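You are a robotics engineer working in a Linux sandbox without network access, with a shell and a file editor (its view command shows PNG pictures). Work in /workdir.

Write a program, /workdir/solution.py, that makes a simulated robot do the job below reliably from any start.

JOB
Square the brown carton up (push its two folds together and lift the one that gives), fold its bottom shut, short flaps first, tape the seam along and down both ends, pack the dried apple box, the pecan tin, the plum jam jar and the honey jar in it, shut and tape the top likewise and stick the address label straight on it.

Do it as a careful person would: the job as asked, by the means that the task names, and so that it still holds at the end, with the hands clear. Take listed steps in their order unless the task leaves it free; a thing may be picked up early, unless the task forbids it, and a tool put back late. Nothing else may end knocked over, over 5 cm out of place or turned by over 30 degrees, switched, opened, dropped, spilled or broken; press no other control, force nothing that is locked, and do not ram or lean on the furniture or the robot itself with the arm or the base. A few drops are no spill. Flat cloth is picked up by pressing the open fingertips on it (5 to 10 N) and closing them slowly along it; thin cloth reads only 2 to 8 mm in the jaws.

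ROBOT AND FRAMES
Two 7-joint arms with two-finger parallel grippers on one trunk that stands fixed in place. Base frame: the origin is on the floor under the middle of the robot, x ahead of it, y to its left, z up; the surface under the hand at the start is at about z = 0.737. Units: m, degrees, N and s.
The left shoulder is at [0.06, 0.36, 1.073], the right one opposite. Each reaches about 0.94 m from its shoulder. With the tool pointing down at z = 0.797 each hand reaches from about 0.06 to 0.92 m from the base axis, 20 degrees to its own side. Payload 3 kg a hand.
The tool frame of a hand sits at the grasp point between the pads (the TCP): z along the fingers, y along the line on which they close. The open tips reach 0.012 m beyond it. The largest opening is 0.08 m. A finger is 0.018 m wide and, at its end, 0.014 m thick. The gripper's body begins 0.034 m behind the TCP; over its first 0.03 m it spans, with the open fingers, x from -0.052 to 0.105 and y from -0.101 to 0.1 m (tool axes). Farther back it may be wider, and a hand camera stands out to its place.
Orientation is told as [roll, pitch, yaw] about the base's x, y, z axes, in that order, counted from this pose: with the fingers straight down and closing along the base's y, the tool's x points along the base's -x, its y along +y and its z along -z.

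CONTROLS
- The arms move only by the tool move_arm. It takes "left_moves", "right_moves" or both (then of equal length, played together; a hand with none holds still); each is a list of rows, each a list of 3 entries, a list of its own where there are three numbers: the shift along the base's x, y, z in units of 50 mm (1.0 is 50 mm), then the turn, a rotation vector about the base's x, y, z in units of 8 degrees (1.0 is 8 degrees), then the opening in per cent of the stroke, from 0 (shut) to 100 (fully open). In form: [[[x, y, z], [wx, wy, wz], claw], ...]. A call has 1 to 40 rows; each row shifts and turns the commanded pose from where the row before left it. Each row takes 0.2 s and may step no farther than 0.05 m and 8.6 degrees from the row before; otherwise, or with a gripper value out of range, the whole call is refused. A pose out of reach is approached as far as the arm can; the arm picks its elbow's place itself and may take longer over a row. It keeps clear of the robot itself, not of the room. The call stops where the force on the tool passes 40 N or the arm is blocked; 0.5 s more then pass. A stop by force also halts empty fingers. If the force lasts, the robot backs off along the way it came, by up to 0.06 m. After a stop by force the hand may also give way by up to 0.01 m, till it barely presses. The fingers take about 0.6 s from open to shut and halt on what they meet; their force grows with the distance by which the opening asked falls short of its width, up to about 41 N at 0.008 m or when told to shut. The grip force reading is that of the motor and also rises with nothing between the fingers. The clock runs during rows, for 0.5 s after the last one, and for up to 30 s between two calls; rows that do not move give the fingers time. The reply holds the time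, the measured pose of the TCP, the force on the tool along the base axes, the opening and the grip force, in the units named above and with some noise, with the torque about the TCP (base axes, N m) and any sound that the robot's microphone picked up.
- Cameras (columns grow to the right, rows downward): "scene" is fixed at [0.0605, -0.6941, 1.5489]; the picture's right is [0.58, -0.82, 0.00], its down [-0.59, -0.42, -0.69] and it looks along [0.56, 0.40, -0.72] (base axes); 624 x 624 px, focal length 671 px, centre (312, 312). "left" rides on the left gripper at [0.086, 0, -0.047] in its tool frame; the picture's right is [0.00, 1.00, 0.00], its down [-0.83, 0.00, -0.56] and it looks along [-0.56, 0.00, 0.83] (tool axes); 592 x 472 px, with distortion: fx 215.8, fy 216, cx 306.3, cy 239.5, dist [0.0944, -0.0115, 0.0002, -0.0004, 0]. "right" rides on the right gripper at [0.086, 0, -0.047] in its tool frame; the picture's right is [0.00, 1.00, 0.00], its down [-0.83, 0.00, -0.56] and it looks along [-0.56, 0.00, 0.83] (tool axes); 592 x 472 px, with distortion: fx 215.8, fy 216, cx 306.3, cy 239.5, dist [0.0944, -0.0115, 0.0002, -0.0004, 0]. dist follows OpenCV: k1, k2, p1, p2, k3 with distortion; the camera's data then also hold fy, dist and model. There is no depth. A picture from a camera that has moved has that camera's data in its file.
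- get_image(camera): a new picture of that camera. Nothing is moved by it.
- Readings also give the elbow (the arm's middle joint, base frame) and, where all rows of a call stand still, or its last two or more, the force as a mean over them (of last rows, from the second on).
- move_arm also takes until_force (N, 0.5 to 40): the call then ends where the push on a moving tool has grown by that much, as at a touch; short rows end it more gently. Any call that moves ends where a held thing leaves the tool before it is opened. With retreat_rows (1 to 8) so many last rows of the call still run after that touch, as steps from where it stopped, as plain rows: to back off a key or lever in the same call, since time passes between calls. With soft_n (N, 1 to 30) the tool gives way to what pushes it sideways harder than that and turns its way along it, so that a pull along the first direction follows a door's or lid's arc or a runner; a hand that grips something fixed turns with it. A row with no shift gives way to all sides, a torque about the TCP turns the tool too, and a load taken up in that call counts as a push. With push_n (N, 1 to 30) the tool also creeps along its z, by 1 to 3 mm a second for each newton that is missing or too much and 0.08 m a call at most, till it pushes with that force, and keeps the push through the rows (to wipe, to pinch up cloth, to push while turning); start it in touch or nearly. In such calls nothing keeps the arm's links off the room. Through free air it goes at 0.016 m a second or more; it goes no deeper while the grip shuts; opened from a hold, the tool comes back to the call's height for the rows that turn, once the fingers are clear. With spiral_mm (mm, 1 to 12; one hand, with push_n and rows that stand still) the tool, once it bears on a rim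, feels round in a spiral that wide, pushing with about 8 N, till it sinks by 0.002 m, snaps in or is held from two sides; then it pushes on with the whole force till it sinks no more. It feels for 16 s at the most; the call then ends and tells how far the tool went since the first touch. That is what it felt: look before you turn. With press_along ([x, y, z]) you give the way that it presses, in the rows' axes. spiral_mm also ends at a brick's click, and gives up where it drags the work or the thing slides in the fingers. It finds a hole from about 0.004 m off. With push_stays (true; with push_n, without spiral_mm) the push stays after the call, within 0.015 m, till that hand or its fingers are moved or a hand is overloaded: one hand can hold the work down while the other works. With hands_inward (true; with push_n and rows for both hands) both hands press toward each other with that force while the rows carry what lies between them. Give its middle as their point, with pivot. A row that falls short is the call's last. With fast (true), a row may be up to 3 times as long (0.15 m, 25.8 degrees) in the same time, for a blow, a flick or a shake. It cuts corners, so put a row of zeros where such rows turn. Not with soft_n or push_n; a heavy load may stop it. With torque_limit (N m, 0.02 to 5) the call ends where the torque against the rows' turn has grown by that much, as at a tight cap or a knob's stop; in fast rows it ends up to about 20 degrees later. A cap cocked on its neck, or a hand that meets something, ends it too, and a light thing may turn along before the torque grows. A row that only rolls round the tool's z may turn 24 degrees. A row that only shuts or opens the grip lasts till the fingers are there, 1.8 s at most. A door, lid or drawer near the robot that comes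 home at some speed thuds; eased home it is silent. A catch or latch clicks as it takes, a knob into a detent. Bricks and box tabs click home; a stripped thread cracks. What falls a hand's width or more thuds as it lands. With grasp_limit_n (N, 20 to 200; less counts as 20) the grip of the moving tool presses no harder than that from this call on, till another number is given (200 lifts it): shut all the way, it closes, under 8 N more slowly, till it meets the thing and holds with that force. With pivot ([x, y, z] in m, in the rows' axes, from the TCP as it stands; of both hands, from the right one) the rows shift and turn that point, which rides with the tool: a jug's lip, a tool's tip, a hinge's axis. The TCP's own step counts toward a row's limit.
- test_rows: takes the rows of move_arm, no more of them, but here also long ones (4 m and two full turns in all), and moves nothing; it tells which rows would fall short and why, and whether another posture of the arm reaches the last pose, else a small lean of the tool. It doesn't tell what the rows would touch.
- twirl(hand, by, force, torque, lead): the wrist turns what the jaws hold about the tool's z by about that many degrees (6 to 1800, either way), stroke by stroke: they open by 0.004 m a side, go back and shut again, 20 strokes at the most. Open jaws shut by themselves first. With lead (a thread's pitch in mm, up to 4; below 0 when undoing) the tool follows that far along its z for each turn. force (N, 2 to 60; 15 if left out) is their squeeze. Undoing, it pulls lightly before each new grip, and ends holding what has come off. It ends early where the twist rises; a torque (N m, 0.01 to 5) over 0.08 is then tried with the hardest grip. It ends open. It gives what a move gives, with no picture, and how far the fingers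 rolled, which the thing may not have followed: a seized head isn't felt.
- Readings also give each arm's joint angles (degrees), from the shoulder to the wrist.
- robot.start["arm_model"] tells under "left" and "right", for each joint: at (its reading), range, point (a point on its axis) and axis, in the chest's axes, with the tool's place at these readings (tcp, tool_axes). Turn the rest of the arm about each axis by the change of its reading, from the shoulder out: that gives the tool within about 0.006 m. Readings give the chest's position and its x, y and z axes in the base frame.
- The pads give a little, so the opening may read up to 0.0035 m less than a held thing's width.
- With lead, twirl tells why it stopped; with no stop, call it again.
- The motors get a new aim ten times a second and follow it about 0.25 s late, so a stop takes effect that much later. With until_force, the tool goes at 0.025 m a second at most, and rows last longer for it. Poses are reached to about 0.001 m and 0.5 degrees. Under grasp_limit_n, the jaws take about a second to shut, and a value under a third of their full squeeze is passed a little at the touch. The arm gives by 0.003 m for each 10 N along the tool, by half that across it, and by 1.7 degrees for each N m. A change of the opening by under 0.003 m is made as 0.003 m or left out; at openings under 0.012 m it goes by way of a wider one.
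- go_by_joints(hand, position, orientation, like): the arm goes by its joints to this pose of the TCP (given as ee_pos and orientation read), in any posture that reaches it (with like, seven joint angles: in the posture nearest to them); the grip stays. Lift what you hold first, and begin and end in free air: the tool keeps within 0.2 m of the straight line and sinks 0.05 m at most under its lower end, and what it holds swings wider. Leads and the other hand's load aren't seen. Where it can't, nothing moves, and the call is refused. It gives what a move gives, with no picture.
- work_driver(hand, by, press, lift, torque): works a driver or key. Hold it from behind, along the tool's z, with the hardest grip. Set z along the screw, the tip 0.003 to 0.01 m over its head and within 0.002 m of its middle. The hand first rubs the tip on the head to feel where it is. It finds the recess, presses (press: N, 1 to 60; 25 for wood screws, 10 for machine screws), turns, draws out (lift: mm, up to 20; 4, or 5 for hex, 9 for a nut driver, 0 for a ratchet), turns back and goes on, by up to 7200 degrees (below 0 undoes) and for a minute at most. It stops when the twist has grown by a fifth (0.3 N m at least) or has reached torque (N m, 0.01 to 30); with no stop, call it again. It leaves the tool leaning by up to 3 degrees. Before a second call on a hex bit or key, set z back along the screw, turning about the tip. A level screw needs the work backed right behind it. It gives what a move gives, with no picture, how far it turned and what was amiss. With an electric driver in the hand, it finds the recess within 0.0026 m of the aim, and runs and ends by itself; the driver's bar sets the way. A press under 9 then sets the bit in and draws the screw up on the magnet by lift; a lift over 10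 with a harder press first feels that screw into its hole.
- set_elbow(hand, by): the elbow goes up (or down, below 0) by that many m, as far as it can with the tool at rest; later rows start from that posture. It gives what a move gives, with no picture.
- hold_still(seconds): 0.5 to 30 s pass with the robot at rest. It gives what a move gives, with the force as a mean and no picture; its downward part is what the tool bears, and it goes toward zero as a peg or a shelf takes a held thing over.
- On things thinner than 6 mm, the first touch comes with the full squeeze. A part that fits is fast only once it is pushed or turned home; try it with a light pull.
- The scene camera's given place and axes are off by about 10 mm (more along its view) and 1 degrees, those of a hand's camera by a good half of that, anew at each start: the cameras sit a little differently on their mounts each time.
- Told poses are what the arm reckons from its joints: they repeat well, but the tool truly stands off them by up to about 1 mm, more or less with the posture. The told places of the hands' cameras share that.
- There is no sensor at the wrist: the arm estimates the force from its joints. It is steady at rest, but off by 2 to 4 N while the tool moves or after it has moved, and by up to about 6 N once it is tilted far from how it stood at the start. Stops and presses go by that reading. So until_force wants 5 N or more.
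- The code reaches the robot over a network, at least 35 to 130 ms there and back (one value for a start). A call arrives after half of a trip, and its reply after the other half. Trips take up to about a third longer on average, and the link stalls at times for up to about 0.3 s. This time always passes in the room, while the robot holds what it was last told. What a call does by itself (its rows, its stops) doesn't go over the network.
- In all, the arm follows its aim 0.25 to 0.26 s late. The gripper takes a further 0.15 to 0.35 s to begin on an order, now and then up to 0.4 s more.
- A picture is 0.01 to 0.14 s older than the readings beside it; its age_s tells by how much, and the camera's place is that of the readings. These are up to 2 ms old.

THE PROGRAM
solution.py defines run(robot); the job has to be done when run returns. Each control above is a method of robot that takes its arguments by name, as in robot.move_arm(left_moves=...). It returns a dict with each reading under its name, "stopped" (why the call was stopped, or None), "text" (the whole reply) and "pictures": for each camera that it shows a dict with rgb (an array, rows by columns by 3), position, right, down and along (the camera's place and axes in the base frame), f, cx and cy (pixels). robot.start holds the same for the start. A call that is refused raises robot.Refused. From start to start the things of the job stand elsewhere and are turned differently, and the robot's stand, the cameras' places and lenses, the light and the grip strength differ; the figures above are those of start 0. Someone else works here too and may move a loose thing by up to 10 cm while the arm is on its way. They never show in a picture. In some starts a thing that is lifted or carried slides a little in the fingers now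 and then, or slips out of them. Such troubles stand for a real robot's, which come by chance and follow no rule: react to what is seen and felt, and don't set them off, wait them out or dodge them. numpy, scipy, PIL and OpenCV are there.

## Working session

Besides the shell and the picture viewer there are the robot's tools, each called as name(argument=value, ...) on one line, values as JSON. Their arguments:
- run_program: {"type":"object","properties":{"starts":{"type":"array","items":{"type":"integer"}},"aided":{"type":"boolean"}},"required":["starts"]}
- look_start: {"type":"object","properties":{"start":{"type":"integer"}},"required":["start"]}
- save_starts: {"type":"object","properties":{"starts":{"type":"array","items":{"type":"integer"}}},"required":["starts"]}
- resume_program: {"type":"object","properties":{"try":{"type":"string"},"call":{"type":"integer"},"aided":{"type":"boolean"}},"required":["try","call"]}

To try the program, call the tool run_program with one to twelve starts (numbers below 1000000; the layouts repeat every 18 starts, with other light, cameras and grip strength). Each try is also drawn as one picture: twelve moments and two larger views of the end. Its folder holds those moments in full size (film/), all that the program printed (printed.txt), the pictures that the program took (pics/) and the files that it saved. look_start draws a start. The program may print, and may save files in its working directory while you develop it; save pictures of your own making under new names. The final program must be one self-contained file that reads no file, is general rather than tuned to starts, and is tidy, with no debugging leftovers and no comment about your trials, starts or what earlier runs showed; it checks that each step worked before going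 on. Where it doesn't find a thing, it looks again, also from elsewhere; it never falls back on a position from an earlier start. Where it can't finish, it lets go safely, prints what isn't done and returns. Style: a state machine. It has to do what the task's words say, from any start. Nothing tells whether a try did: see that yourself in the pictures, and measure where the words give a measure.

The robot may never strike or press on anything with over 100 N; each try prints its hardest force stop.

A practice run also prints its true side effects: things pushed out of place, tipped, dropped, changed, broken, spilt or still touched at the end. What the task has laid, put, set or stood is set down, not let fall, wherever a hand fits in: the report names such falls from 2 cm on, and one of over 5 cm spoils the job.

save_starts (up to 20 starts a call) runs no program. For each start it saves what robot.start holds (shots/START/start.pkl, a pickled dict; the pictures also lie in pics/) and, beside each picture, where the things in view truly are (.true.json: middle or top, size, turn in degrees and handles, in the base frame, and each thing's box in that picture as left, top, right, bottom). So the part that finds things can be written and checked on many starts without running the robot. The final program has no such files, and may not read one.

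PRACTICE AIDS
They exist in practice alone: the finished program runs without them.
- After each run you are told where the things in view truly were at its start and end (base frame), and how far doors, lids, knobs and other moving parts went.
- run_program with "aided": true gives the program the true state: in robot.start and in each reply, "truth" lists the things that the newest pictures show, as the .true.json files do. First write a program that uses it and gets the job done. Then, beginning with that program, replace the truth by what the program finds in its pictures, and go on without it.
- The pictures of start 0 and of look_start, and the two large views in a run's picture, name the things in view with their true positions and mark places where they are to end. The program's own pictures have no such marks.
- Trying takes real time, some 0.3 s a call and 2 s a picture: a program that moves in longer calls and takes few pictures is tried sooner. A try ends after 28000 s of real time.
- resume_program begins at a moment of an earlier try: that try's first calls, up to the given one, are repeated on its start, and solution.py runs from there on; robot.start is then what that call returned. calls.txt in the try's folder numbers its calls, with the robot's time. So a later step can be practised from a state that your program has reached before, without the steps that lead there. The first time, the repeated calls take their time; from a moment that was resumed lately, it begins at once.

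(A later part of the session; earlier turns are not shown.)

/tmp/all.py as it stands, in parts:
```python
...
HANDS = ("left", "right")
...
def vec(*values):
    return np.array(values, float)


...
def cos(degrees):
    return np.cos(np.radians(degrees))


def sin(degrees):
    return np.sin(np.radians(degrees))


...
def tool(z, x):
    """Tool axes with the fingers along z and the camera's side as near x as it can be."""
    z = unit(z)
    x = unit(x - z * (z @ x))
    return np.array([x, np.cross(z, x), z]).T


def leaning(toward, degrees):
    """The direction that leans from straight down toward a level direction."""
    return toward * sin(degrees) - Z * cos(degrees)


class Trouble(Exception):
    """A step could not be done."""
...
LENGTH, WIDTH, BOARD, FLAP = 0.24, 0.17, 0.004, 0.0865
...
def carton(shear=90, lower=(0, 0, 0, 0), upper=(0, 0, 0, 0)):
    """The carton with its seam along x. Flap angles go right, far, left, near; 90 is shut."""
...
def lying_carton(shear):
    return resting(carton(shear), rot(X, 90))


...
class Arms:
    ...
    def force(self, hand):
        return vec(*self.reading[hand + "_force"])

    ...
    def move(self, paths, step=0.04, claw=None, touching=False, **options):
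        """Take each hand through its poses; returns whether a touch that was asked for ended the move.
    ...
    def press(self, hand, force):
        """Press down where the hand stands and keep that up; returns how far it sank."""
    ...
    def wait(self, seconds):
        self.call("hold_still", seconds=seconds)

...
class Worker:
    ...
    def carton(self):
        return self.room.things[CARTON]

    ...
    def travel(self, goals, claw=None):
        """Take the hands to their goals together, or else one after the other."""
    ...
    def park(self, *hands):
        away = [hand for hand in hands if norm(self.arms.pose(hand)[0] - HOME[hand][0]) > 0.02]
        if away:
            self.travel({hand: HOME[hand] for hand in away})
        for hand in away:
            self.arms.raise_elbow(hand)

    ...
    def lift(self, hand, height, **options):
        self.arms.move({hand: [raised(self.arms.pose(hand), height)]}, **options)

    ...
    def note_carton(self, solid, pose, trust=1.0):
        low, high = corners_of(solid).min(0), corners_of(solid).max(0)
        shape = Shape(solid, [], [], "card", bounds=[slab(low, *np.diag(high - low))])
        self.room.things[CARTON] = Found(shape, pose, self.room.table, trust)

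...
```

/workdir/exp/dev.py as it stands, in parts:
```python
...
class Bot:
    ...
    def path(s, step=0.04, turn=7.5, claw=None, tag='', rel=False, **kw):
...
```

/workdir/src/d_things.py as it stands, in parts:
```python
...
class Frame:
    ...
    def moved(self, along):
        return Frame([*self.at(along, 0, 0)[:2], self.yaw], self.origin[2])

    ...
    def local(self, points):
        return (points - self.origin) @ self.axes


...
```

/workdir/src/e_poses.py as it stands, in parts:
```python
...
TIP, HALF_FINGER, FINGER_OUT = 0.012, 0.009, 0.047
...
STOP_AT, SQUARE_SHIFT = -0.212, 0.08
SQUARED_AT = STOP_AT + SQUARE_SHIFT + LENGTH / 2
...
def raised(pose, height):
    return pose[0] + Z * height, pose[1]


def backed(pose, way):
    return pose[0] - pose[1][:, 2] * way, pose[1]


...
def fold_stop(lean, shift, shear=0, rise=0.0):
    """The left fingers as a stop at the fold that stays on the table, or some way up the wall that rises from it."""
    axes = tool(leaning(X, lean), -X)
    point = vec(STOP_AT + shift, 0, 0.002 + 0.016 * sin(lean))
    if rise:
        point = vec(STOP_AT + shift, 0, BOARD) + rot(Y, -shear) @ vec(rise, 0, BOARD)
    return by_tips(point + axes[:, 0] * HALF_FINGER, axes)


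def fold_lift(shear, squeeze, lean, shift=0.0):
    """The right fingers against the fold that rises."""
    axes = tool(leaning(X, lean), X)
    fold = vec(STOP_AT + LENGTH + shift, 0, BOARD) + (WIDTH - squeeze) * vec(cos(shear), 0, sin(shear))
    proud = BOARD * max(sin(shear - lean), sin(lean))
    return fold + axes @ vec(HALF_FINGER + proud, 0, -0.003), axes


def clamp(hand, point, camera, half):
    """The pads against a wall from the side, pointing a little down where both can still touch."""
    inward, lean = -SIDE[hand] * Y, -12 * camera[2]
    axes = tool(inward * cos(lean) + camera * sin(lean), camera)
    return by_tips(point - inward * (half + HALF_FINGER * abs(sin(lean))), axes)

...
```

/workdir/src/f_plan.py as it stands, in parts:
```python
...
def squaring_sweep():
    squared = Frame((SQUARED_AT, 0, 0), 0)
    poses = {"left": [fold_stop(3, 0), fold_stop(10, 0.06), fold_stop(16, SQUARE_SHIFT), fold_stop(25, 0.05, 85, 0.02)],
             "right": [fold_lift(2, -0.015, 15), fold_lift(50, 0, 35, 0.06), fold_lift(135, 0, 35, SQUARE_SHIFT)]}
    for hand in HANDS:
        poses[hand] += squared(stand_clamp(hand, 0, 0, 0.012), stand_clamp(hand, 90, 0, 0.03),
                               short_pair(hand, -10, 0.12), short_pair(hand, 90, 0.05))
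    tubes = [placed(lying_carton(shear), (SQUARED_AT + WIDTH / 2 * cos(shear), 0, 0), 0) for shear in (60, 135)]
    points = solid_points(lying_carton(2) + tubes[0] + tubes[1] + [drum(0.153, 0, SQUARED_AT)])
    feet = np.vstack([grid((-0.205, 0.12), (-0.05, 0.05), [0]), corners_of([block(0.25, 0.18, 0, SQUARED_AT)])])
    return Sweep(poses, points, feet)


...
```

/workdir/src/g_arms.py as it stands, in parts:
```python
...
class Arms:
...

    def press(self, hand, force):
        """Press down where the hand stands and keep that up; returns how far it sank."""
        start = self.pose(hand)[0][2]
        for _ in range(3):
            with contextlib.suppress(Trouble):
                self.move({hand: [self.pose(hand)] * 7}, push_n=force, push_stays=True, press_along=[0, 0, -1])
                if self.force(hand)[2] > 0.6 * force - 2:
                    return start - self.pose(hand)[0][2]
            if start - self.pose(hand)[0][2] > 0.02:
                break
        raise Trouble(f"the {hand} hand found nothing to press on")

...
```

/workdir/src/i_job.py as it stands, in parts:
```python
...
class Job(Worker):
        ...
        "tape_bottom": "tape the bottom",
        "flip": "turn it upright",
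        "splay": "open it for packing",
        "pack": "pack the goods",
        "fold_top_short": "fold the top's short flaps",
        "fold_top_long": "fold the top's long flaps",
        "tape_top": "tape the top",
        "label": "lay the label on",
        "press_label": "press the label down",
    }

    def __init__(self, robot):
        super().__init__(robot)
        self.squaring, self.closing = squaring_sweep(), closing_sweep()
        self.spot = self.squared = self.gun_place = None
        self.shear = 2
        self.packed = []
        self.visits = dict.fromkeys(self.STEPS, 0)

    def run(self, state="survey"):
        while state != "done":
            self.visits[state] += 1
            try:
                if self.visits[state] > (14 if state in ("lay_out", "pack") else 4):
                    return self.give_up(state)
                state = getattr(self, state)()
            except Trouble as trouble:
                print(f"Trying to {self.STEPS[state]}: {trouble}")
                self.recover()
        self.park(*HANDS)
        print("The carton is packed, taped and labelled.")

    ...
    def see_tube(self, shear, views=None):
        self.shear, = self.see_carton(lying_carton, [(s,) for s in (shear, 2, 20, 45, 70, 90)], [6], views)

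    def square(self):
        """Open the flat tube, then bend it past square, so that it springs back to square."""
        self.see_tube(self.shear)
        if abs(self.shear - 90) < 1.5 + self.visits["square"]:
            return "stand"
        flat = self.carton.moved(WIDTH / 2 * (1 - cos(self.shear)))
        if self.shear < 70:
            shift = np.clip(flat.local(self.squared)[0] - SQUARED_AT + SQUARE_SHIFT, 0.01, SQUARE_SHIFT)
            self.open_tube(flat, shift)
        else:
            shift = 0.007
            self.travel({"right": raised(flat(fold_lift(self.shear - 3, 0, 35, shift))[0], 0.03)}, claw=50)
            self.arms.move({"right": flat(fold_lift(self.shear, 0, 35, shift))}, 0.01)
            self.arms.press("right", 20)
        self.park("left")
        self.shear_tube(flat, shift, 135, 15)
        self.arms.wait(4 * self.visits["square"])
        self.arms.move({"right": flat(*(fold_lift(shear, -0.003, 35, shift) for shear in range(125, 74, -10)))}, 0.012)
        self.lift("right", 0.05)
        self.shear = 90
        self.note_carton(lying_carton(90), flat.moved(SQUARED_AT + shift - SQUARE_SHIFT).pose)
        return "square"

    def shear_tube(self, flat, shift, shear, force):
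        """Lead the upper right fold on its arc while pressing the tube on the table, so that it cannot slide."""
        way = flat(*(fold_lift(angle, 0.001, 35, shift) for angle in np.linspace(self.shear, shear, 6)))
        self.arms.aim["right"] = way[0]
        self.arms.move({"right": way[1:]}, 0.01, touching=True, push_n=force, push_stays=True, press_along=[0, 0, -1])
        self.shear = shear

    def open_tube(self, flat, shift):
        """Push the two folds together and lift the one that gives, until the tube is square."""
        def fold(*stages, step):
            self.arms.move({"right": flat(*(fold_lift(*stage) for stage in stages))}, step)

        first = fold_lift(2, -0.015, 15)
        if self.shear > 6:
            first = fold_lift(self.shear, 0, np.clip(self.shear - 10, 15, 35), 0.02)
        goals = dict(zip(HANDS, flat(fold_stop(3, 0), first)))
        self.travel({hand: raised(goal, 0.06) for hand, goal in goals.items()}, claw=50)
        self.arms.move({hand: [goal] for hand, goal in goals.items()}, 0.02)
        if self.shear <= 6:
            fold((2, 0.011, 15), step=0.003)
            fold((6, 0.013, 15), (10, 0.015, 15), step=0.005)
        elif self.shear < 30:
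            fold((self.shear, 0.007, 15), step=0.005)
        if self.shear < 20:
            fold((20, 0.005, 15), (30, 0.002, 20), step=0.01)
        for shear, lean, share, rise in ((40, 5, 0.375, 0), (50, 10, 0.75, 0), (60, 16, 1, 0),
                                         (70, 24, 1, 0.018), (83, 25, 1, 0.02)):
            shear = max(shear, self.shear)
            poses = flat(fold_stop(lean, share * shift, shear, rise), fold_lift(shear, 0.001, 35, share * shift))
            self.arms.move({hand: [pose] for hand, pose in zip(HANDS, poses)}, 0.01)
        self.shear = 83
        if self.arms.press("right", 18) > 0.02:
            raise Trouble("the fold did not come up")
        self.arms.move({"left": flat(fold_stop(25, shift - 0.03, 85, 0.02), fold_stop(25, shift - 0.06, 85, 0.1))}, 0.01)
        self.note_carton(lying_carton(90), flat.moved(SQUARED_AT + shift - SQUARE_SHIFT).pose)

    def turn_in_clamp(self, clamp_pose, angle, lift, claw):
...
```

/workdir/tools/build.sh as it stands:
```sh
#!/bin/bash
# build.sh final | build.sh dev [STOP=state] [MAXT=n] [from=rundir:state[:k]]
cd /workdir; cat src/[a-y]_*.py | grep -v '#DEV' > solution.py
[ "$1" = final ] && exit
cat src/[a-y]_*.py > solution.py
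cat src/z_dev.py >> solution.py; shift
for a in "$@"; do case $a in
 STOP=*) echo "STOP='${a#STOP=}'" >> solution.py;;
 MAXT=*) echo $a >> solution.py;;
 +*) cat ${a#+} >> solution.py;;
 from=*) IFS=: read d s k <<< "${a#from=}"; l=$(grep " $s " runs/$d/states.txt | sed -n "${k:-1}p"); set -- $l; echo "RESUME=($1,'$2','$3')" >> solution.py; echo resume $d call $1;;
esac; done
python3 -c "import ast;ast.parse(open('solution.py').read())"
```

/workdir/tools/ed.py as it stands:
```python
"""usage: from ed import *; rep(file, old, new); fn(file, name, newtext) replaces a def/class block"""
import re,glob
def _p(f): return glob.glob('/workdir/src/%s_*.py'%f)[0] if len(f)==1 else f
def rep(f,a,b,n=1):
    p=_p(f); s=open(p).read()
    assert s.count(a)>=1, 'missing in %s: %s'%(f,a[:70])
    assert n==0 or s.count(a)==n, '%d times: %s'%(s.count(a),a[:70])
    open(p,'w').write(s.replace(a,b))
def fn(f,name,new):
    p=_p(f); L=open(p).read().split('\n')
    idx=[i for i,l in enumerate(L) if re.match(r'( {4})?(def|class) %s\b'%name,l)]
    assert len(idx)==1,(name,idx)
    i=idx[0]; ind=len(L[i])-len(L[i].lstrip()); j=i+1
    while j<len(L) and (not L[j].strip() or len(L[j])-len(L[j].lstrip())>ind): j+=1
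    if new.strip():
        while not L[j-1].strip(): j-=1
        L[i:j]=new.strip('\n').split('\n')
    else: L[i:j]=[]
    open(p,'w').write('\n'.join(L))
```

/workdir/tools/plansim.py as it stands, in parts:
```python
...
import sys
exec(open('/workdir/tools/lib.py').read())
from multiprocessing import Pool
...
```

View /workdir/view/m.png

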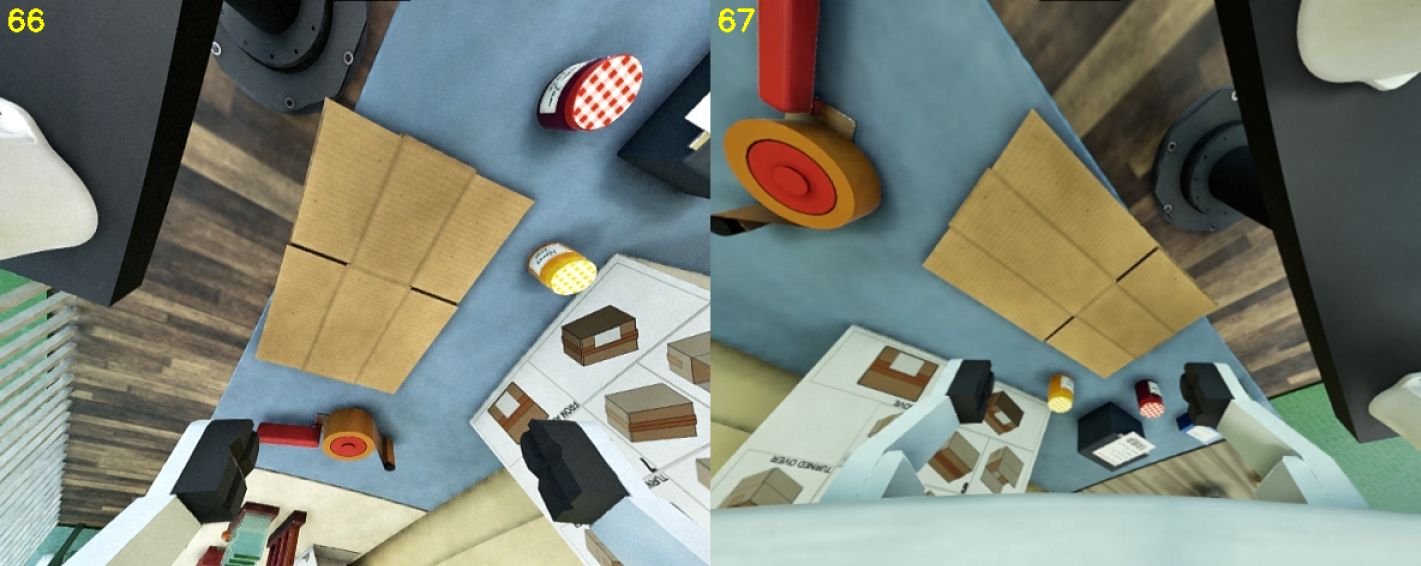

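```bash
cd /workdir
cat > /tmp/e.py <<'E'
import sys; sys.path.insert(0,'/workdir/tools')
from ed import *
rep('e','point = vec(STOP_AT + shift, 0, 0.002 + 0.016 * sin(lean))','point = vec(STOP_AT + shift, 0, 0.0025 + 0.016 * sin(lean) + 0.002 * (shear > 10))')
fn('i','square','''
    def square(self):
        """Open the flat tube, then bend it past square, so that it springs back to square."""
        self.see_tube(self.shear)
        if abs(self.shear - 90) < 2.5 + self.bends:
            return "stand"
        flat = self.carton.moved(WIDTH / 2 * (1 - cos(self.shear)))
        if self.shear < 70:
            shift = np.clip(flat.local(self.squared)[0] - SQUARED_AT + SQUARE_SHIFT, 0.01, SQUARE_SHIFT)
            self.open_tube(flat, shift)
        else:
            shift = 0.007
            self.travel({"right": raised(flat(fold_lift(self.shear - 3, 0, 35, shift))[0], 0.03)}, claw=50)
            self.arms.move({"right": flat(fold_lift(self.shear, 0, 35, shift))}, 0.01)
            self.arms.press("right", 26)
        self.note_carton(lying_carton(90), flat.moved(SQUARED_AT + shift - SQUARE_SHIFT).pose)
        self.park("left")
        self.shear_tube(flat, shift, 100, 26)
        self.shear_tube(flat, shift, 135, 15)
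        self.bends += 1
        self.arms.wait(3 * self.bends)
        self.arms.move({"right": flat(*(fold_lift(shear, -0.003, 35, shift) for shear in range(125, 74, -10)))}, 0.012)
        self.lift("right", 0.05)
        self.shear = 90
        return "square"
''')
fn('i','open_tube','''
    def open_tube(self, flat, shift):
        """Push the two folds together and lift the one that gives, until the right hand can hold the tube alone."""
        def fold(*stages, step):
            self.arms.move({"right": flat(*(fold_lift(*stage) for stage in stages))}, step)

        first = fold_lift(2, -0.015, 15)
        if self.shear > 6:
            first = fold_lift(self.shear, 0, np.clip(self.shear - 10, 15, 35), 0.02)
        goals = dict(zip(HANDS, flat(fold_stop(3, 0), first)))
        self.travel({hand: raised(goal, 0.06) for hand, goal in goals.items()}, claw=50)
        self.arms.move({hand: [goal] for hand, goal in goals.items()}, 0.02)
        if self.shear <= 6:
            fold((2, 0.011, 15), step=0.003)
            fold((6, 0.013, 15), (10, 0.015, 15), step=0.005)
        elif self.shear < 30:
            fold((self.shear, 0.007, 15), step=0.005)
        if self.shear < 20:
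            fold((20, 0.005, 15), step=0.01)
        for shear, lean, share in ((30, 3, 0), (40, 5, 0.375), (50, 10, 0.75), (60, 16, 1), (71, 18, 1)):
            self.shear = shear = max(shear, self.shear)
            poses = flat(fold_stop(lean, share * shift, shear), fold_lift(shear, 0.001, min(35, shear - 8), share * shift))
            self.arms.move({hand: [pose] for hand, pose in zip(HANDS, poses)}, 0.01)
        if self.arms.press("right", 26) > 0.025:
            raise Trouble("the fold did not come up")
        self.arms.move({"left": flat(fold_stop(18, shift - 0.004, 71), fold_stop(27, shift - 0.002, 82, 0.022))}, 0.005)
        self.shear_tube(flat, shift, 82, 26)
        self.arms.move({"left": flat(fold_stop(27, shift - 0.03, 85, 0.022), fold_stop(27, shift - 0.06, 85, 0.1))}, 0.01)
''')
rep('i','        self.shear = 2\n','        self.shear, self.bends = 2, 0\n')
rep('i','''(14 if state in ("lay_out", "pack") else 4)''','''self.MOST_VISITS.get(state, 5)''')
rep('i','''        "press_label": "press the label down",
    }
''','''        "press_label": "press the label down",
    }
    MOST_VISITS = {"lay_out": 14, "square": 9, "pack": 20}
''')
E
python3 /tmp/e.py; tools/build.sh dev STOP=fold_bottom_short MAXT=2
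```

```text
(no output)
```

run_program(starts=[1,6,14,17], aided=true)

```text
start 1: the program ran to its end; ended at 241 s after 119 calls; force stops 2, the hardest at 42 N; side effects: pp carton right is still touched; pp carton left is still touched; picture: runs/060_start1/film.png
truly, at the start (base frame, m): brown carton middle [0.588, -0.268, 0.746], turned -81.0 degrees; dried apple box middle [0.553, 0.027, 0.761], turned -87.0 degrees; brown carton inside top [0.543, -0.275, 0.833], turned -81.0 degrees; pecan tin middle [0.668, 0.029, 0.759], turned -162.0 degrees; plum jam jar middle [0.579, -0.081, 0.773], turned 87.0 degrees; honey jar middle [0.465, -0.135, 0.773], turned -51.0 degrees; address label middle [0.849, -0.068, 0.82], turned -77.0 degrees; brown carton left bottom flap middle [0.493, -0.247, 0.753], turned to 0.0 degrees (shut 90.0, open 0.0); brown carton front bottom flap middle [0.495, -0.283, 0.746], turned to 0.0 degrees (shut 90.0, open 0.0); brown carton left wall middle [0.582, -0.234, 0.753], turned to 2.0 degrees (shut 90.0, open 0.0); brown carton back bottom flap middle [0.521, -0.451, 0.756], turned to 0.0 degrees (shut 90.0, open 0.0); brown carton back wall middle [0.613, -0.436, 0.756], turned to 178.0 degrees (shut 90.0, open 0.0); brown carton left top flap middle [0.671, -0.22, 0.753], turned to 0.0 degrees (shut 90.0, open 0.0); brown carton front top flap middle [0.68, -0.254, 0.746], turned to 0.0 degrees (shut 90.0, open 0.0); brown carton back top flap middle [0.706, -0.422, 0.756], turned to 0.0 degrees (shut 90.0, open 0.0); label feeder middle [0.874, -0.062, 0.782], turned -77.0 degrees
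truly, at the end (base frame, m): brown carton middle [0.593, -0.332, 0.747], turned -80.0 degrees; dried apple box middle [0.553, 0.027, 0.761], turned -87.0 degrees; brown carton inside top [0.549, -0.339, 0.834], turned -80.0 degrees; pecan tin middle [0.74, 0.08, 0.759], turned -117.0 degrees; address label middle [0.849, -0.068, 0.82], turned -77.0 degrees; brown carton left wall middle [0.575, -0.226, 0.832], turned to 79.8 degrees (shut 90.0, open 0.0); brown carton right wall middle [0.616, -0.467, 0.834], turned to 79.8 degrees (shut 90.0, open 0.0); brown carton left top flap middle [0.664, -0.211, 0.832], turned to 0.0 degrees (shut 90.0, open 0.0); brown carton left bottom flap middle [0.486, -0.242, 0.832], turned to 0.0 degrees (shut 90.0, open 0.0); brown carton right bottom flap middle [0.528, -0.482, 0.834], turned to -0.0 degrees (shut 90.0, open 0.0); brown carton right top flap middle [0.705, -0.451, 0.834], turned to -0.0 degrees (shut 90.0, open 0.0); brown carton back wall middle [0.598, -0.36, 0.919], turned to 100.2 degrees (shut 90.0, open 0.0); brown carton back bottom flap middle [0.505, -0.376, 0.919], turned to 0.1 degrees (shut 90.0, open 0.0); brown carton back top flap middle [0.69, -0.344, 0.919], turned to 0.1 degrees (shut 90.0, open 0.0); brown carton front top flap middle [0.686, -0.317, 0.747], turned to 0.0 degrees (shut 90.0, open 0.0); brown carton front bottom flap middle [0.501, -0.348, 0.747], turned to 0.0 degrees (shut 90.0, open 0.0)
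truly, parts that move: brown carton left bottom flap turns from 90 (shut) to 0 (open) degrees: 0 at the start, 0 to 0 on the way, 0 at the end; brown carton front bottom flap turns from 90 (shut) to 0 (open) degrees: 0 at the start, 0 to 0.1 on the way, 0 at the end; brown carton left wall turns from 90 (shut) to 0 (open) degrees: 2 at the start, 2 to 82.7 on the way, 79.8 at the end; brown carton back bottom flap turns from 90 (shut) to 0 (open) degrees: 0 at the start, 0 to 0.1 on the way, 0.1 at the end; brown carton back wall turns from 90 (shut) to 0 (open) degrees: 178 at the start, 97.3 to 178 on the way, 100.2 at the end; brown carton left top flap turns from 90 (shut) to 0 (open) degrees: 0 at the start, 0 to 0 on the way, 0 at the end; brown carton front top flap turns from 90 (shut) to 0 (open) degrees: 0 at the start, 0 to 0.1 on the way, 0 at the end; brown carton back top flap turns from 90 (shut) to 0 (open) degrees: 0 at the start, 0 to 0.1 on the way, 0.1 at the end
Trying to square the carton up: the right hand did not get where it was sent
Trying to square the carton up: stopped in row 4 (right hand): the force on the tool passed its limit at 42 N (the readings are from after the stop); the commanded pose is now the measured one

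start 6: the program ran to its end; ended at 226 s after 112 calls; force stops 1, the hardest at 40 N; side effects: pp carton right is still touched; pp carton left is still touched; picture: runs/060_start6/film.png
truly, at the start (base frame, m): brown carton middle [0.454, -0.181, 0.738], turned -70.0 degrees; dried apple box middle [0.344, 0.191, 0.754], turned -89.0 degrees; brown carton inside top [0.412, -0.197, 0.825], turned -70.0 degrees; pecan tin middle [0.448, 0.237, 0.752], turned -69.0 degrees; plum jam jar middle [0.493, 0.058, 0.765], turned -89.0 degrees; honey jar middle [0.394, 0.026, 0.765], turned -93.0 degrees; address label middle [0.597, 0.122, 0.812], turned -79.0 degrees; label feeder middle [0.623, 0.127, 0.774], turned -79.0 degrees; brown carton back top flap middle [0.601, -0.308, 0.748], turned to 0.0 degrees (shut 90.0, open 0.0); brown carton right top flap middle [0.609, -0.342, 0.741], turned to -0.0 degrees (shut 90.0, open 0.0); leaflet middle [0.864, -0.168, 0.869], turned -70.0 degrees; brown carton back wall middle [0.513, -0.341, 0.748], turned to 178.0 degrees (shut 90.0, open 0.0); brown carton right wall middle [0.525, -0.374, 0.741], turned to 2.0 degrees (shut 90.0, open 0.0); brown carton front top flap middle [0.542, -0.149, 0.738], turned to 0.0 degrees (shut 90.0, open 0.0); brown carton left top flap middle [0.526, -0.117, 0.745], turned to 0.0 degrees (shut 90.0, open 0.0); brown carton back bottom flap middle [0.425, -0.373, 0.748], turned to 0.0 degrees (shut 90.0, open 0.0)
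truly, at the end (base frame, m): brown carton middle [0.456, -0.218, 0.738], turned -73.0 degrees; dried apple box middle [0.344, 0.191, 0.754], turned -89.0 degrees; brown carton inside top [0.414, -0.231, 0.825], turned -73.0 degrees; plum jam jar middle [0.493, 0.058, 0.765], turned -89.0 degrees; honey jar middle [0.64, -0.058, 0.765], turned -92.0 degrees; address label middle [0.597, 0.122, 0.812], turned -79.0 degrees; brown carton left wall middle [0.426, -0.115, 0.824], turned to 80.5 degrees (shut 90.0, open 0.0); brown carton right wall middle [0.495, -0.348, 0.824], turned to 80.5 degrees (shut 90.0, open 0.0); brown carton left top flap middle [0.512, -0.089, 0.824], turned to 0.0 degrees (shut 90.0, open 0.0); brown carton left bottom flap middle [0.34, -0.14, 0.824], turned to 0.0 degrees (shut 90.0, open 0.0); brown carton right bottom flap middle [0.409, -0.374, 0.824], turned to -0.0 degrees (shut 90.0, open 0.0); brown carton right top flap middle [0.581, -0.323, 0.824], turned to -0.0 degrees (shut 90.0, open 0.0); brown carton back wall middle [0.464, -0.245, 0.91], turned to 99.6 degrees (shut 90.0, open 0.0); brown carton back bottom flap middle [0.374, -0.272, 0.91], turned to 0.1 degrees (shut 90.0, open 0.0); brown carton back top flap middle [0.554, -0.218, 0.91], turned to 0.1 degrees (shut 90.0, open 0.0); brown carton front top flap middle [0.546, -0.191, 0.738], turned to 0.0 degrees (shut 90.0, open 0.0)
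truly, parts that move: brown carton back top flap turns from 90 (shut) to 0 (open) degrees: 0 at the start, 0 to 0.1 on the way, 0.1 at the end; brown carton right top flap turns from 90 (shut) to 0 (open) degrees: -0 at the start, -0 to -0 on the way, -0 at the end; brown carton back wall turns from 90 (shut) to 0 (open) degrees: 178 at the start, 98.9 to 178 on the way, 99.6 at the end; brown carton right wall turns from 90 (shut) to 0 (open) degrees: 2 at the start, 2 to 81.1 on the way, 80.5 at the end; brown carton front top flap turns from 90 (shut) to 0 (open) degrees: 0 at the start, 0 to 0 on the way, 0 at the end; brown carton left top flap turns from 90 (shut) to 0 (open) degrees: 0 at the start, 0 to 0 on the way, 0 at the end; brown carton back bottom flap turns from 90 (shut) to 0 (open) degrees: 0 at the start, 0 to 0.1 on the way, 0.1 at the end; brown carton right bottom flap turns from 90 (shut) to 0 (open) degrees: -0 at the start, -0 to -0 on the way, -0 at the end
Trying to square the carton up: the right hand did not get where it was sent
Trying to square the carton up: the right hand did not get where it was sent

start 14: the program ran to its end; ended at 247 s after 120 calls; force stops 2, the hardest at 40 N; side effects: pp carton right is still touched; pp carton left is still touched; picture: runs/060_start14/film.png
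truly, at the start (base frame, m): brown carton middle [0.48, -0.347, 0.75], turned -83.0 degrees; dried apple box middle [0.462, 0.089, 0.765], turned -113.0 degrees; brown carton inside top [0.436, -0.353, 0.836], turned -83.0 degrees; pecan tin middle [0.577, -0.002, 0.763], turned 118.0 degrees; plum jam jar middle [0.489, -0.14, 0.776], turned -73.0 degrees; honey jar middle [0.435, -0.057, 0.776], turned -179.0 degrees; address label middle [0.701, -0.041, 0.823], turned -99.0 degrees; brown carton back bottom flap middle [0.407, -0.527, 0.76], turned to 0.0 degrees (shut 90.0, open 0.0); brown carton back wall middle [0.5, -0.516, 0.76], turned to 178.0 degrees (shut 90.0, open 0.0); brown carton front bottom flap middle [0.387, -0.358, 0.75], turned to 0.0 degrees (shut 90.0, open 0.0); label feeder middle [0.727, -0.045, 0.785], turned -99.0 degrees; brown carton back top flap middle [0.594, -0.504, 0.76], turned to 0.0 degrees (shut 90.0, open 0.0); brown carton left bottom flap middle [0.386, -0.323, 0.757], turned to 0.0 degrees (shut 90.0, open 0.0); brown carton left wall middle [0.476, -0.312, 0.757], turned to 2.0 degrees (shut 90.0, open 0.0); brown carton front top flap middle [0.573, -0.336, 0.75], turned to 0.0 degrees (shut 90.0, open 0.0); brown carton left top flap middle [0.565, -0.301, 0.757], turned to 0.0 degrees (shut 90.0, open 0.0)
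truly, at the end (base frame, m): brown carton middle [0.487, -0.364, 0.75], turned -89.0 degrees; brown carton inside top [0.443, -0.365, 0.837], turned -89.0 degrees; pecan tin middle [0.577, -0.002, 0.763], turned 118.0 degrees; plum jam jar middle [0.7, 0.095, 0.776], turned -118.0 degrees; honey jar middle [0.601, 0.138, 0.776], turned -179.0 degrees; address label middle [0.701, -0.041, 0.823], turned -99.0 degrees; brown carton left wall middle [0.486, -0.259, 0.835], turned to 78.5 degrees (shut 90.0, open 0.0); brown carton right wall middle [0.49, -0.503, 0.835], turned to 78.5 degrees (shut 90.0, open 0.0); brown carton left top flap middle [0.576, -0.258, 0.835], turned to 0.0 degrees (shut 90.0, open 0.0); brown carton left bottom flap middle [0.396, -0.261, 0.835], turned to 0.0 degrees (shut 90.0, open 0.0); brown carton right top flap middle [0.579, -0.501, 0.834], turned to -0.0 degrees (shut 90.0, open 0.0); brown carton right bottom flap middle [0.4, -0.504, 0.834], turned to -0.0 degrees (shut 90.0, open 0.0); brown carton back wall middle [0.488, -0.398, 0.92], turned to 101.5 degrees (shut 90.0, open 0.0); brown carton back top flap middle [0.582, -0.396, 0.92], turned to 0.2 degrees (shut 90.0, open 0.0); brown carton back bottom flap middle [0.394, -0.399, 0.92], turned to 0.2 degrees (shut 90.0, open 0.0); brown carton front top flap middle [0.581, -0.363, 0.75], turned to 0.0 degrees (shut 90.0, open 0.0)
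truly, parts that move: brown carton back bottom flap turns from 90 (shut) to 0 (open) degrees: 0 at the start, 0 to 0.2 on the way, 0.2 at the end; brown carton back wall turns from 90 (shut) to 0 (open) degrees: 178 at the start, 91.3 to 178 on the way, 101.5 at the end; brown carton front bottom flap turns from 90 (shut) to 0 (open) degrees: 0 at the start, 0 to 0.1 on the way, 0.1 at the end; brown carton back top flap turns from 90 (shut) to 0 (open) degrees: 0 at the start, 0 to 0.2 on the way, 0.2 at the end; brown carton left bottom flap turns from 90 (shut) to 0 (open) degrees: 0 at the start, 0 to 0 on the way, 0 at the end; brown carton left wall turns from 90 (shut) to 0 (open) degrees: 2 at the start, 2 to 88.7 on the way, 78.5 at the end; brown carton front top flap turns from 90 (shut) to 0 (open) degrees: 0 at the start, 0 to 0.1 on the way, 0 at the end; brown carton left top flap turns from 90 (shut) to 0 (open) degrees: 0 at the start, 0 to 0 on the way, 0 at the end
Trying to square the carton up: the right hand did not get where it was sent
Trying to square the carton up: stopped in row 4 (right hand): the force on the tool passed its limit at 40 N (the readings are from after the stop); the commanded pose is now the measured one

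start 17: the program ran to its end; ended at 313 s after 142 calls; force stops 0; side effects: none; picture: runs/060_start17/film.png
truly, at the start (base frame, m): brown carton middle [0.495, -0.173, 0.742], turned -94.0 degrees; dried apple box middle [0.4, 0.125, 0.757], turned -91.0 degrees; brown carton inside top [0.451, -0.17, 0.829], turned -94.0 degrees; pecan tin middle [0.503, 0.151, 0.755], turned -2.0 degrees; plum jam jar middle [0.503, 0.234, 0.769], turned -37.0 degrees; honey jar middle [0.397, 0.006, 0.769], turned 71.0 degrees; address label middle [0.616, 0.051, 0.815], turned -90.0 degrees; label feeder middle [0.642, 0.05, 0.778], turned -90.0 degrees; brown carton left wall middle [0.497, -0.138, 0.749], turned to 2.0 degrees (shut 90.0, open 0.0); brown carton back wall middle [0.484, -0.342, 0.752], turned to 178.0 degrees (shut 90.0, open 0.0); brown carton left top flap middle [0.587, -0.144, 0.749], turned to 0.0 degrees (shut 90.0, open 0.0); brown carton front top flap middle [0.589, -0.179, 0.742], turned to 0.0 degrees (shut 90.0, open 0.0); brown carton left bottom flap middle [0.408, -0.132, 0.749], turned to 0.0 degrees (shut 90.0, open 0.0); brown carton front bottom flap middle [0.401, -0.167, 0.742], turned to 0.0 degrees (shut 90.0, open 0.0); brown carton back top flap middle [0.578, -0.349, 0.752], turned to 0.0 degrees (shut 90.0, open 0.0); brown carton back bottom flap middle [0.39, -0.336, 0.752], turned to 0.0 degrees (shut 90.0, open 0.0)
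truly, at the end (base frame, m): brown carton middle [0.345, -0.198, 0.877], turned -90.0 degrees; dried apple box middle [0.4, 0.125, 0.757], turned -91.0 degrees; brown carton inside top [0.431, -0.198, 0.921], turned -90.0 degrees; pecan tin middle [0.503, 0.151, 0.755], turned -2.0 degrees; plum jam jar middle [0.503, 0.234, 0.769], turned -37.0 degrees; address label middle [0.616, 0.051, 0.815], turned -90.0 degrees; brown carton right bottom flap middle [0.431, -0.32, 0.967], turned to -0.0 degrees (shut 90.0, open 0.0); brown carton left bottom flap middle [0.432, -0.077, 0.967], turned to 0.0 degrees (shut 90.0, open 0.0); brown carton right wall middle [0.431, -0.32, 0.877], turned to 89.6 degrees (shut 90.0, open 0.0); brown carton left wall middle [0.432, -0.077, 0.877], turned to 89.6 degrees (shut 90.0, open 0.0); brown carton back bottom flap middle [0.518, -0.199, 0.971], turned to 0.1 degrees (shut 90.0, open 0.0); brown carton right top flap middle [0.431, -0.32, 0.787], turned to -0.0 degrees (shut 90.0, open 0.0); brown carton left top flap middle [0.432, -0.077, 0.787], turned to 0.0 degrees (shut 90.0, open 0.0); brown carton back wall middle [0.518, -0.199, 0.877], turned to 90.4 degrees (shut 90.0, open 0.0); brown carton front bottom flap middle [0.345, -0.198, 0.971], turned to 0.0 degrees (shut 90.0, open 0.0); label feeder middle [0.642, 0.05, 0.778], turned -90.0 degrees
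truly, parts that move: brown carton left wall turns from 90 (shut) to 0 (open) degrees: 2 at the start, 2 to 135 on the way, 89.6 at the end; brown carton back wall turns from 90 (shut) to 0 (open) degrees: 178 at the start, 45 to 178 on the way, 90.4 at the end; brown carton left top flap turns from 90 (shut) to 0 (open) degrees: 0 at the start, 0 to 0 on the way, 0 at the end; brown carton front top flap turns from 90 (shut) to 0 (open) degrees: 0 at the start, 0 to 0.1 on the way, 0.1 at the end; brown carton left bottom flap turns from 90 (shut) to 0 (open) degrees: 0 at the start, 0 to 0 on the way, 0 at the end; brown carton front bottom flap turns from 90 (shut) to 0 (open) degrees: 0 at the start, 0 to 0 on the way, 0 at the end; brown carton back top flap turns from 90 (shut) to 0 (open) degrees: 0 at the start, 0 to 0.1 on the way, 0.1 at the end; brown carton back bottom flap turns from 90 (shut) to 0 (open) degrees: 0 at the start, 0 to 0.1 on the way, 0.1 at the end
Trying to square the carton up: the right hand did not get where it was sent
```

```bash
cd /workdir && for s in 1 6 17; do echo "#### $s"; awk '/== square/{p=1} /== stand/{exit} p' runs/060_start$s/log.txt | grep -v -E '^#[0-9]+ (pic|>look|>park|park|back_off|fold|>open_tube) ' | cut -c1-200 | sed 's/ w40//g' | grep -v -E ' lw(2|3|4|5|6|7|8|9|29|30|31|39|40|41) ' | head -34; done
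```

```text
#### 1
== square @62 t129 real137
   see carton 0.600,-0.351,-81.452 [2.1] trust 0.78 err -1,1 yaw -0.5 | lw2
#73 open_tube L 576,-190,763 F-1,16,0 | R 631,-552,889 F4,-12,12 lw52 c596,-320,750 y-81 t2 
#74 open_tube L 578,-209,763 F-1,18,-1 | R 630,-547,906 F0,-10,16 lw62 c599,-340,750 y-81 t2 
#75 open_tube L 580,-209,764 F-1,16,-0 M-0.5,-0.0,0.0 | R 626,-521,919 F4,-15,18 lw73 c599,-341,752 y-81 t3 
#76 open_tube R 626,-522,918 F3,-17,26 lw73 c599,-341,752 y-81 t3 
#77 open_tube L 575,-211,780 F1,-1,0 e8 lw70 c598,-339,746 y-81 t0 
#78 shear_tube R 621,-490,926 F3,-14,29 lw81 c598,-339,746 y-81 t0 
#79 open_tube L 569,-156,856 F1,-0,0 e4 lw82 c598,-338,746 y-81 t0 
#81 shear_tube R 612,-432,841 F1,-1,1 e84 lw25 c584,-269,746 y-81 t0 
TROUBLE square the right hand did not get where it was sent
== square @84 t171 real196
   see carton 0.596,-0.343,-80.836 [25.2] trust 0.85 err -0,1 yaw 0.2 | lw25
#89 open_tube L 563,-133,760 F0,0,2 | R 632,-560,828 F1,-0,2 lw25 c584,-269,746 y-81 t0 
#93 open_tube L 572,-191,763 F-0,11,0 | R 630,-552,888 F1,-7,6 lw52 c592,-321,749 y-81 t1 
#94 open_tube L 574,-210,764 F0,10,-0 | R 630,-548,904 F1,-7,9 lw63 c595,-341,750 y-81 t2 
#95 open_tube L 574,-210,763 F-1,8,-1 | R 625,-520,918 F1,-7,8 lw74 c596,-345,749 y-81 t1 
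#96 open_tube R 625,-522,917 F2,-13,25 M0.0,0.4,0.2 lw73 c596,-345,749 y-81 t2 
#97 open_tube L 574,-207,779 F1,-2,-0 lw72 c596,-344,746 y-81 t0 
#98 shear_tube R 624,-506,919 F1,-3,0 e18 lw75 c595,-337,747 y-80 t0 !! stopped in row 4 (right hand): the force on the tool passed its limit at 42 N (the readings are from after the stop); the co
TROUBLE square stopped in row 4 (right hand): the force on the tool passed its limit at 42 N (the readings are from after the stop); the commanded pose is now the measured one
== square @104 t215 real246
   see carton 0.601,-0.377,-80.707 [27.] trust 0.83 err -1,1 yaw 0.3 | lw27
#109 open_tube L 567,-167,760 F0,0,1 | R 637,-591,833 F1,0,0 lw27 c589,-303,746 y-81 t0 
#113 open_tube L 572,-199,762 F-0,10,0 | R 631,-561,888 F0,-6,7 lw52 c593,-330,749 y-80 t1 
#114 open_tube L 573,-210,764 F1,9,-1 | R 630,-548,905 F2,-8,12 lw62 c594,-341,750 y-80 t2 
#115 open_tube L 574,-210,762 F0,10,-1 M-0.5,-0.1,0.1 | R 624,-522,917 F1,-10,7 lw73 c595,-342,750 y-81 t2 
#116 open_tube R 624,-524,917 F-2,-16,26 lw72 c595,-342,750 y-80 t2 
#117 open_tube L 572,-209,779 F1,-2,-1 e4 lw70 c595,-340,746 y-80 t0 
#118 shear_tube R 620,-491,923 F1,-12,31 M0.0,0.5,0.1 e4 lw79 c594,-334,746 y-80 t0 
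#119 open_tube L 571,-201,780 F1,1,1 e90 lw79 c593,-332,747 y-80 t1 !! stopped in row 3 (right hand): the force on the tool passed its limit at 40 N (the readings are from after the stop); the com
TROUBLE square stopped in row 3 (right hand): the force on the tool passed its limit at 40 N (the readings are from after the stop); the commanded pose is now the measured one
END square t240 real279
#### 6
== square @53 t109 real118
   see carton 0.468,-0.260,-73.672 [2.1] trust 0.68 err -0,0 yaw -0.7 | lw2
#64 open_tube L 422,-104,755 F-5,16,-2 | R 525,-455,880 F1,-10,9 M0.2,0.5,0.2 lw51 c460,-230,741 y-74 t1 
#65 open_tube L 427,-124,755 F-4,14,-1 | R 524,-452,897 F0,-9,12 lw62 c466,-250,742 y-74 t2 
#66 open_tube L 427,-122,756 F-5,14,-1 M-0.6,-0.3,0.0 | R 516,-425,910 F2,-12,13 lw73 c466,-250,743 y-74 t2 
#67 open_tube R 516,-426,910 F2,-16,27 M0.2,0.5,0.1 lw72 c466,-250,743 y-74 t2 
#68 open_tube L 426,-122,771 F-1,3,1 e4 lw68 c464,-244,738 y-74 t0 
#69 shear_tube R 507,-394,917 F0,-13,31 M0.4,0.3,0.0 lw79 c464,-244,738 y-74 t0 
#70 open_tube L 412,-72,847 F-1,1,-1 e5 lw80 c464,-243,738 y-73 t0 
#73 shear_tube R 490,-342,855 F-2,-2,-0 e62 lw27 c437,-164,738 y-73 t0 
TROUBLE square the right hand did not get where it was sent
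== square @76 t155 real184
   see carton 0.460,-0.237,-73.158 [26.8] trust 0.74 err 1,-0 | lw27
#81 open_tube L 399,-34,752 F-1,0,-0 | R 523,-445,823 F-1,1,-0 lw27  
#85 open_tube L 416,-90,755 F-4,4,-1 M0.3,-0.3,0.2 | R 522,-441,879 F1,-5,4 lw51  
#86 open_tube L 421,-109,755 F-2,6,-1 | R 521,-436,896 F-0,-4,4 lw62  
#87 open_tube L 422,-108,757 F-2,4,1 | R 512,-409,909 F-1,-4,3 lw71  
#88 open_tube R 513,-410,909 F-2,-12,26 lw70  
#89 open_tube L 420,-104,770 F-2,3,0 lw66  
#90 shear_tube R 504,-380,914 F1,-11,32 M0.4,0.6,0.0 e4 lw78  
#91 open_tube L 406,-59,847 F-1,-0,-2 e5 lw27  
#94 shear_tube R 488,-329,832 F-1,-1,1 M0.5,0.3,-0.1 e85 lw25  
TROUBLE square the right hand did not get where it was sent
== square @97 t202 real239
   see carton 0.460,-0.231,-73.588 [24.9] trust 0.74 err 1,-0 yaw -0.6 | lw25
#102 open_tube L 400,-26,751 F-1,-0,-0 | R 521,-441,817 F-1,-0,0 lw25 c437,-157,738 y-73 t0 
#106 open_tube L 416,-82,755 F-2,8,-3 | R 520,-434,879 F1,-4,4 lw52 c453,-208,741 y-73 t1 
#107 open_tube L 421,-100,755 F-2,7,-1 | R 518,-430,896 F1,-4,2 lw62 c459,-228,742 y-74 t2 
#108 open_tube L 421,-101,756 F-4,6,-2 M-0.3,-0.4,0.2 | R 510,-402,910 F0,-5,2 lw71 c460,-229,738 y-74 t0 
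#109 open_tube R 510,-403,909 F-1,-13,26 lw71 c460,-229,738 y-74 t0 
#110 open_tube L 420,-97,770 F0,-1,-4 lw71 c460,-229,738 y-74 t0 
#111 shear_tube R 502,-373,911 F-2,-11,20 M0.4,0.3,0.2 e7 lw81 c458,-222,738 y-74 t0 
#112 open_tube L 419,-91,771 F-2,2,-1 e90 lw80 c456,-218,738 y-73 t0 !! stopped in row 2 (right hand): the force on the tool passed its limit at 40 N (the readings are from after the stop); the co
TROUBLE square stopped in row 2 (right hand): the force on the tool passed its limit at 40 N (the readings are from after the stop); the commanded pose is now the measured one
#### 17
== square @74 t155 real159
   see carton 0.436,-0.257,-91.247 [2.2] trust 0.45 err 1,1 | lw2
#85 open_tube L 439,-94,758 F1,20,-1 | R 431,-461,884 F-0,-16,14 lw51  
#86 open_tube L 439,-114,760 F0,16,-1 | R 432,-457,901 F1,-14,16 lw62  
#87 open_tube L 439,-114,760 F2,18,-1 M-0.7,0.2,0.1 | R 432,-428,914 F2,-17,21 lw73  
#88 open_tube R 432,-428,914 F-0,-19,27 lw73  
#89 open_tube L 437,-113,774 F2,5,-3 e4 lw77  
#90 shear_tube R 433,-395,919 F-1,-13,28   
#91 open_tube L 439,-63,851 F0,-0,-1 e6 lw24  
#94 shear_tube R 433,-342,848 F0,-1,2 e73 lw24  
TROUBLE square the right hand did not get where it was sent
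== square @97 t203 real220
   see carton 0.434,-0.243,-90.754 [24.1] trust 0.53 err 1,-0 yaw 0.2 | lw24
#102 open_tube L 437,-28,756 F1,-1,0 | R 432,-463,819 F2,0,1 lw24 c434,-165,742 y-91 t0 
#106 open_tube L 436,-87,758 F0,10,-1 | R 432,-454,884 F1,-7,9 lw51 c433,-219,744 y-91 t1 
#107 open_tube L 437,-106,758 F-1,11,-1 | R 432,-449,900 F1,-7,7 lw62 c433,-239,745 y-91 t2 
#108 open_tube L 436,-106,759 F-0,11,-2 M-0.6,0.2,-0.1 | R 432,-422,913 F-0,-11,10 M0.3,-0.3,-0.0 lw73 c433,-241,746 y-91 t2 
#109 open_tube R 432,-422,913 F-3,-16,27 lw73 c433,-241,746 y-91 t2 
#110 open_tube L 435,-106,775 F0,-0,-1 e4 lw72 c433,-241,742 y-91 t0 
#111 shear_tube R 432,-390,913 F-2,-16,26 M0.7,-0.2,-0.0 e8 lw83 c432,-236,742 y-91 t0 
#112 open_tube L 436,-55,851 F1,-0,-1 e6 lw84 c432,-236,742 y-91 t0 
#115 shear_tube R 434,-332,911 F-4,2,26 M0.4,-0.4,-0.0 e12 lw102 c432,-235,742 y-90 t0 
#116 shear_tube R 434,-246,863 F1,-2,1 e11 lw133 c432,-222,742 y-90 t0 
#117 square L 370,499,1100 F1,-1,1 | R 435,-246,859 F0,-7,15 lw135 c432,-221,742 y-90 t0 
#118 square R 431,-410,917 F0,-0,0 e4  c432,-221,742 y-90 t0 
#119 lift R 432,-411,968 F-0,-1,-1  c432,-221,742 y-90 t0 
== square @119 t256 real290
   see carton 0.433,-0.227,-90.264 [86.] trust 0.54 err 1,0 yaw -0.3 | lw85
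#123 >square R 432,-369,953 F0,-0,0 lw85 c432,-221,742 y-90 t0 
#124 square R 432,-361,924 F-0,-1,2 lw85 c432,-221,742 y-90 t0 
#125 square R 433,-359,908 F-3,-0,20 M0.8,-0.4,0.0 e16  c432,-221,742 y-90 t0 
#127 shear_tube R 434,-317,901 F-2,2,18 M0.9,-0.2,0.4 e20 lw105 c433,-221,742 y-90 t0 
#128 shear_tube R 434,-230,858 F-2,-10,24 M0.7,-0.5,0.1 e16 lw135 c432,-204,742 y-91 t0 
#129 square L 370,500,1100 F-1,-0,-0 w80 | R 434,-230,858 F0,-5,16 M0.7,-0.4,-0.1 lw135 c432,-203,742 y-91 t0 
```

```bash
cd /workdir
cat > /tmp/e.py <<'E'
import sys; sys.path.insert(0,'/workdir/tools')
from ed import *
fn('g','press','''
    def press(self, hand, force):
        """Sink in small steps until the hand bears down with that force; returns how far its aim sank."""
        start = self.aim[hand][0][2]
        for _ in range(10):
            missing = force - self.force(hand)[2]
            if abs(missing) < 1 + force / 10:
                return start - self.aim[hand][0][2]
            self.move({hand: [raised(self.aim[hand], -np.clip(missing / 3000, -0.004, 0.004))]}, touching=True)
        raise Trouble(f"the {hand} hand found nothing to press on")
''')
fn('e','fold_lift','''
def fold_lift(shear, squeeze, lean, shift=0.0):
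    """The right fingers against the fold that rises."""
    axes = tool(leaning(X, lean), X)
    fold = vec(STOP_AT + LENGTH + shift, 0, BOARD) + (WIDTH - squeeze) * vec(cos(shear), 0, sin(shear))
    proud = BOARD * max(sin(shear - lean), sin(lean))
    return fold + axes @ vec(HALF_FINGER + proud, 0, -0.003), axes


def fold_lead(shear, shift, depth=0.0):
    """The right fingers against that fold and the palm on the wall beside it."""
    return raised(backed(fold_lift(shear, 0.001, 35, shift), -0.014), -depth)
''')
fn('i','square','''
    def square(self):
        """Open the flat tube, then bend it past square, so that it springs back to square."""
        self.see_tube(self.shear)
        if abs(self.shear - 90) < 2.5 + self.bends:
            return "stand"
        flat = self.carton.moved(WIDTH / 2 * (1 - cos(self.shear)))
        if self.shear < 70:
            shift = np.clip(flat.local(self.squared)[0] - SQUARED_AT + SQUARE_SHIFT, 0.01, SQUARE_SHIFT)
            self.open_tube(flat, shift)
            self.bend_tube(flat, shift, stopped=True)
        else:
            shift = 0.007
            self.park("left")
            self.travel({"right": raised(flat(fold_lift(self.shear - 3, 0, 35, shift))[0], 0.03)}, claw=50)
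            self.bend_tube(flat, shift, stopped=False)
        self.shear = 90
        return "square"
''')
fn('i','shear_tube','''
    def bend_tube(self, flat, shift, stopped):
        """Lead the upper right fold over to the left, with the palm pressing the tube on the table.

        Where the left hand stops the tube from sliding, it moves up the wall to stay there until past square.
        """
        arms = self.arms
        arms.move({"right": flat(fold_lead(self.shear, shift))}, 0.006, touching=True)
        depth = arms.press("right", 22)
        if stopped:
            arms.move({"left": flat(*(fold_stop(lean, shift - 0.005, self.shear, rise)
                                      for lean, rise in ((18, 0), (25, 0.025), (55, 0.075))))}, 0.01)
        for shear in range(int(self.shear) // 10 * 10 + 10, 101, 10):
            paths = {"right": flat(fold_lead(shear, shift, depth))}
            if stopped:
                paths["left"] = flat(fold_stop(55, shift - 0.002, shear, 0.075))
            arms.move(paths, 0.01, touching=True)
            depth += arms.press("right", 22) if shear < 100 else 0
        paths = {"right": flat(*(fold_lead(shear, shift, depth) for shear in (106, 112)))}
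        if stopped:
            paths["left"] = flat(fold_stop(55, shift - 0.015, 106, 0.075), fold_stop(55, shift - 0.05, 112, 0.1))
        arms.move(paths, 0.01, touching=True)
        self.note_carton(lying_carton(90), flat.moved(SQUARED_AT + shift - SQUARE_SHIFT).pose)
        self.park("left")
        arms.move({"right": flat(*(fold_lead(shear, shift, depth) for shear in (120, 129)))}, 0.01, touching=True)
        arms.press("right", 18)
        self.bends += 1
        arms.wait(4 * self.bends)
        arms.move({"right": flat(*(fold_lift(shear, -0.003, 35, shift) for shear in range(125, 74, -10)))}, 0.012,
                  touching=True)
        self.lift("right", 0.05)
''')
rep('i','''        if self.arms.press("right", 26) > 0.025:
            raise Trouble("the fold did not come up")
        self.arms.move({"left": flat(fold_stop(18, shift - 0.004, 71), fold_stop(27, shift - 0.002, 82, 0.022))}, 0.005)
        self.shear_tube(flat, shift, 82, 26)
        self.arms.move({"left": flat(fold_stop(27, shift - 0.03, 85, 0.022), fold_stop(27, shift - 0.06, 85, 0.1))}, 0.01)
''','')
rep('i','gives, until the right hand can hold the tube alone.','gives.')
rep('f','fold_stop(25, 0.05, 85, 0.02)]','fold_stop(55, 0.065, 106, 0.075)]')
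E
python3 /tmp/e.py; grep -n "press(" src/*.py; tools/build.sh dev STOP=stand MAXT=1 from=060_start1:square
```

```text
src/g_arms.py:78:    def press(self, hand, force):
src/h_worker.py:286:        self.arms.press(hand, force)
src/i_job.py:131:        self.arms.press("right", 10)
src/i_job.py:212:        depth = arms.press("right", 22)
src/i_job.py:221:            depth += arms.press("right", 22) if shear < 100 else 0
src/i_job.py:229:        arms.press("right", 18)
src/i_job.py:381:            arms.press("left", force)
src/i_job.py:564:        self.arms.press("left", 20)
src/i_job.py:629:            self.arms.press("right", 10)
src/z_dev.py:70:    return base64.b64encode(zlib.compress(pickle.dumps(d))).decode()
src/z_dev.py:72:    d = pickle.loads(zlib.decompress(base64.b64decode(text)))
resume 060_start1 call 62
```

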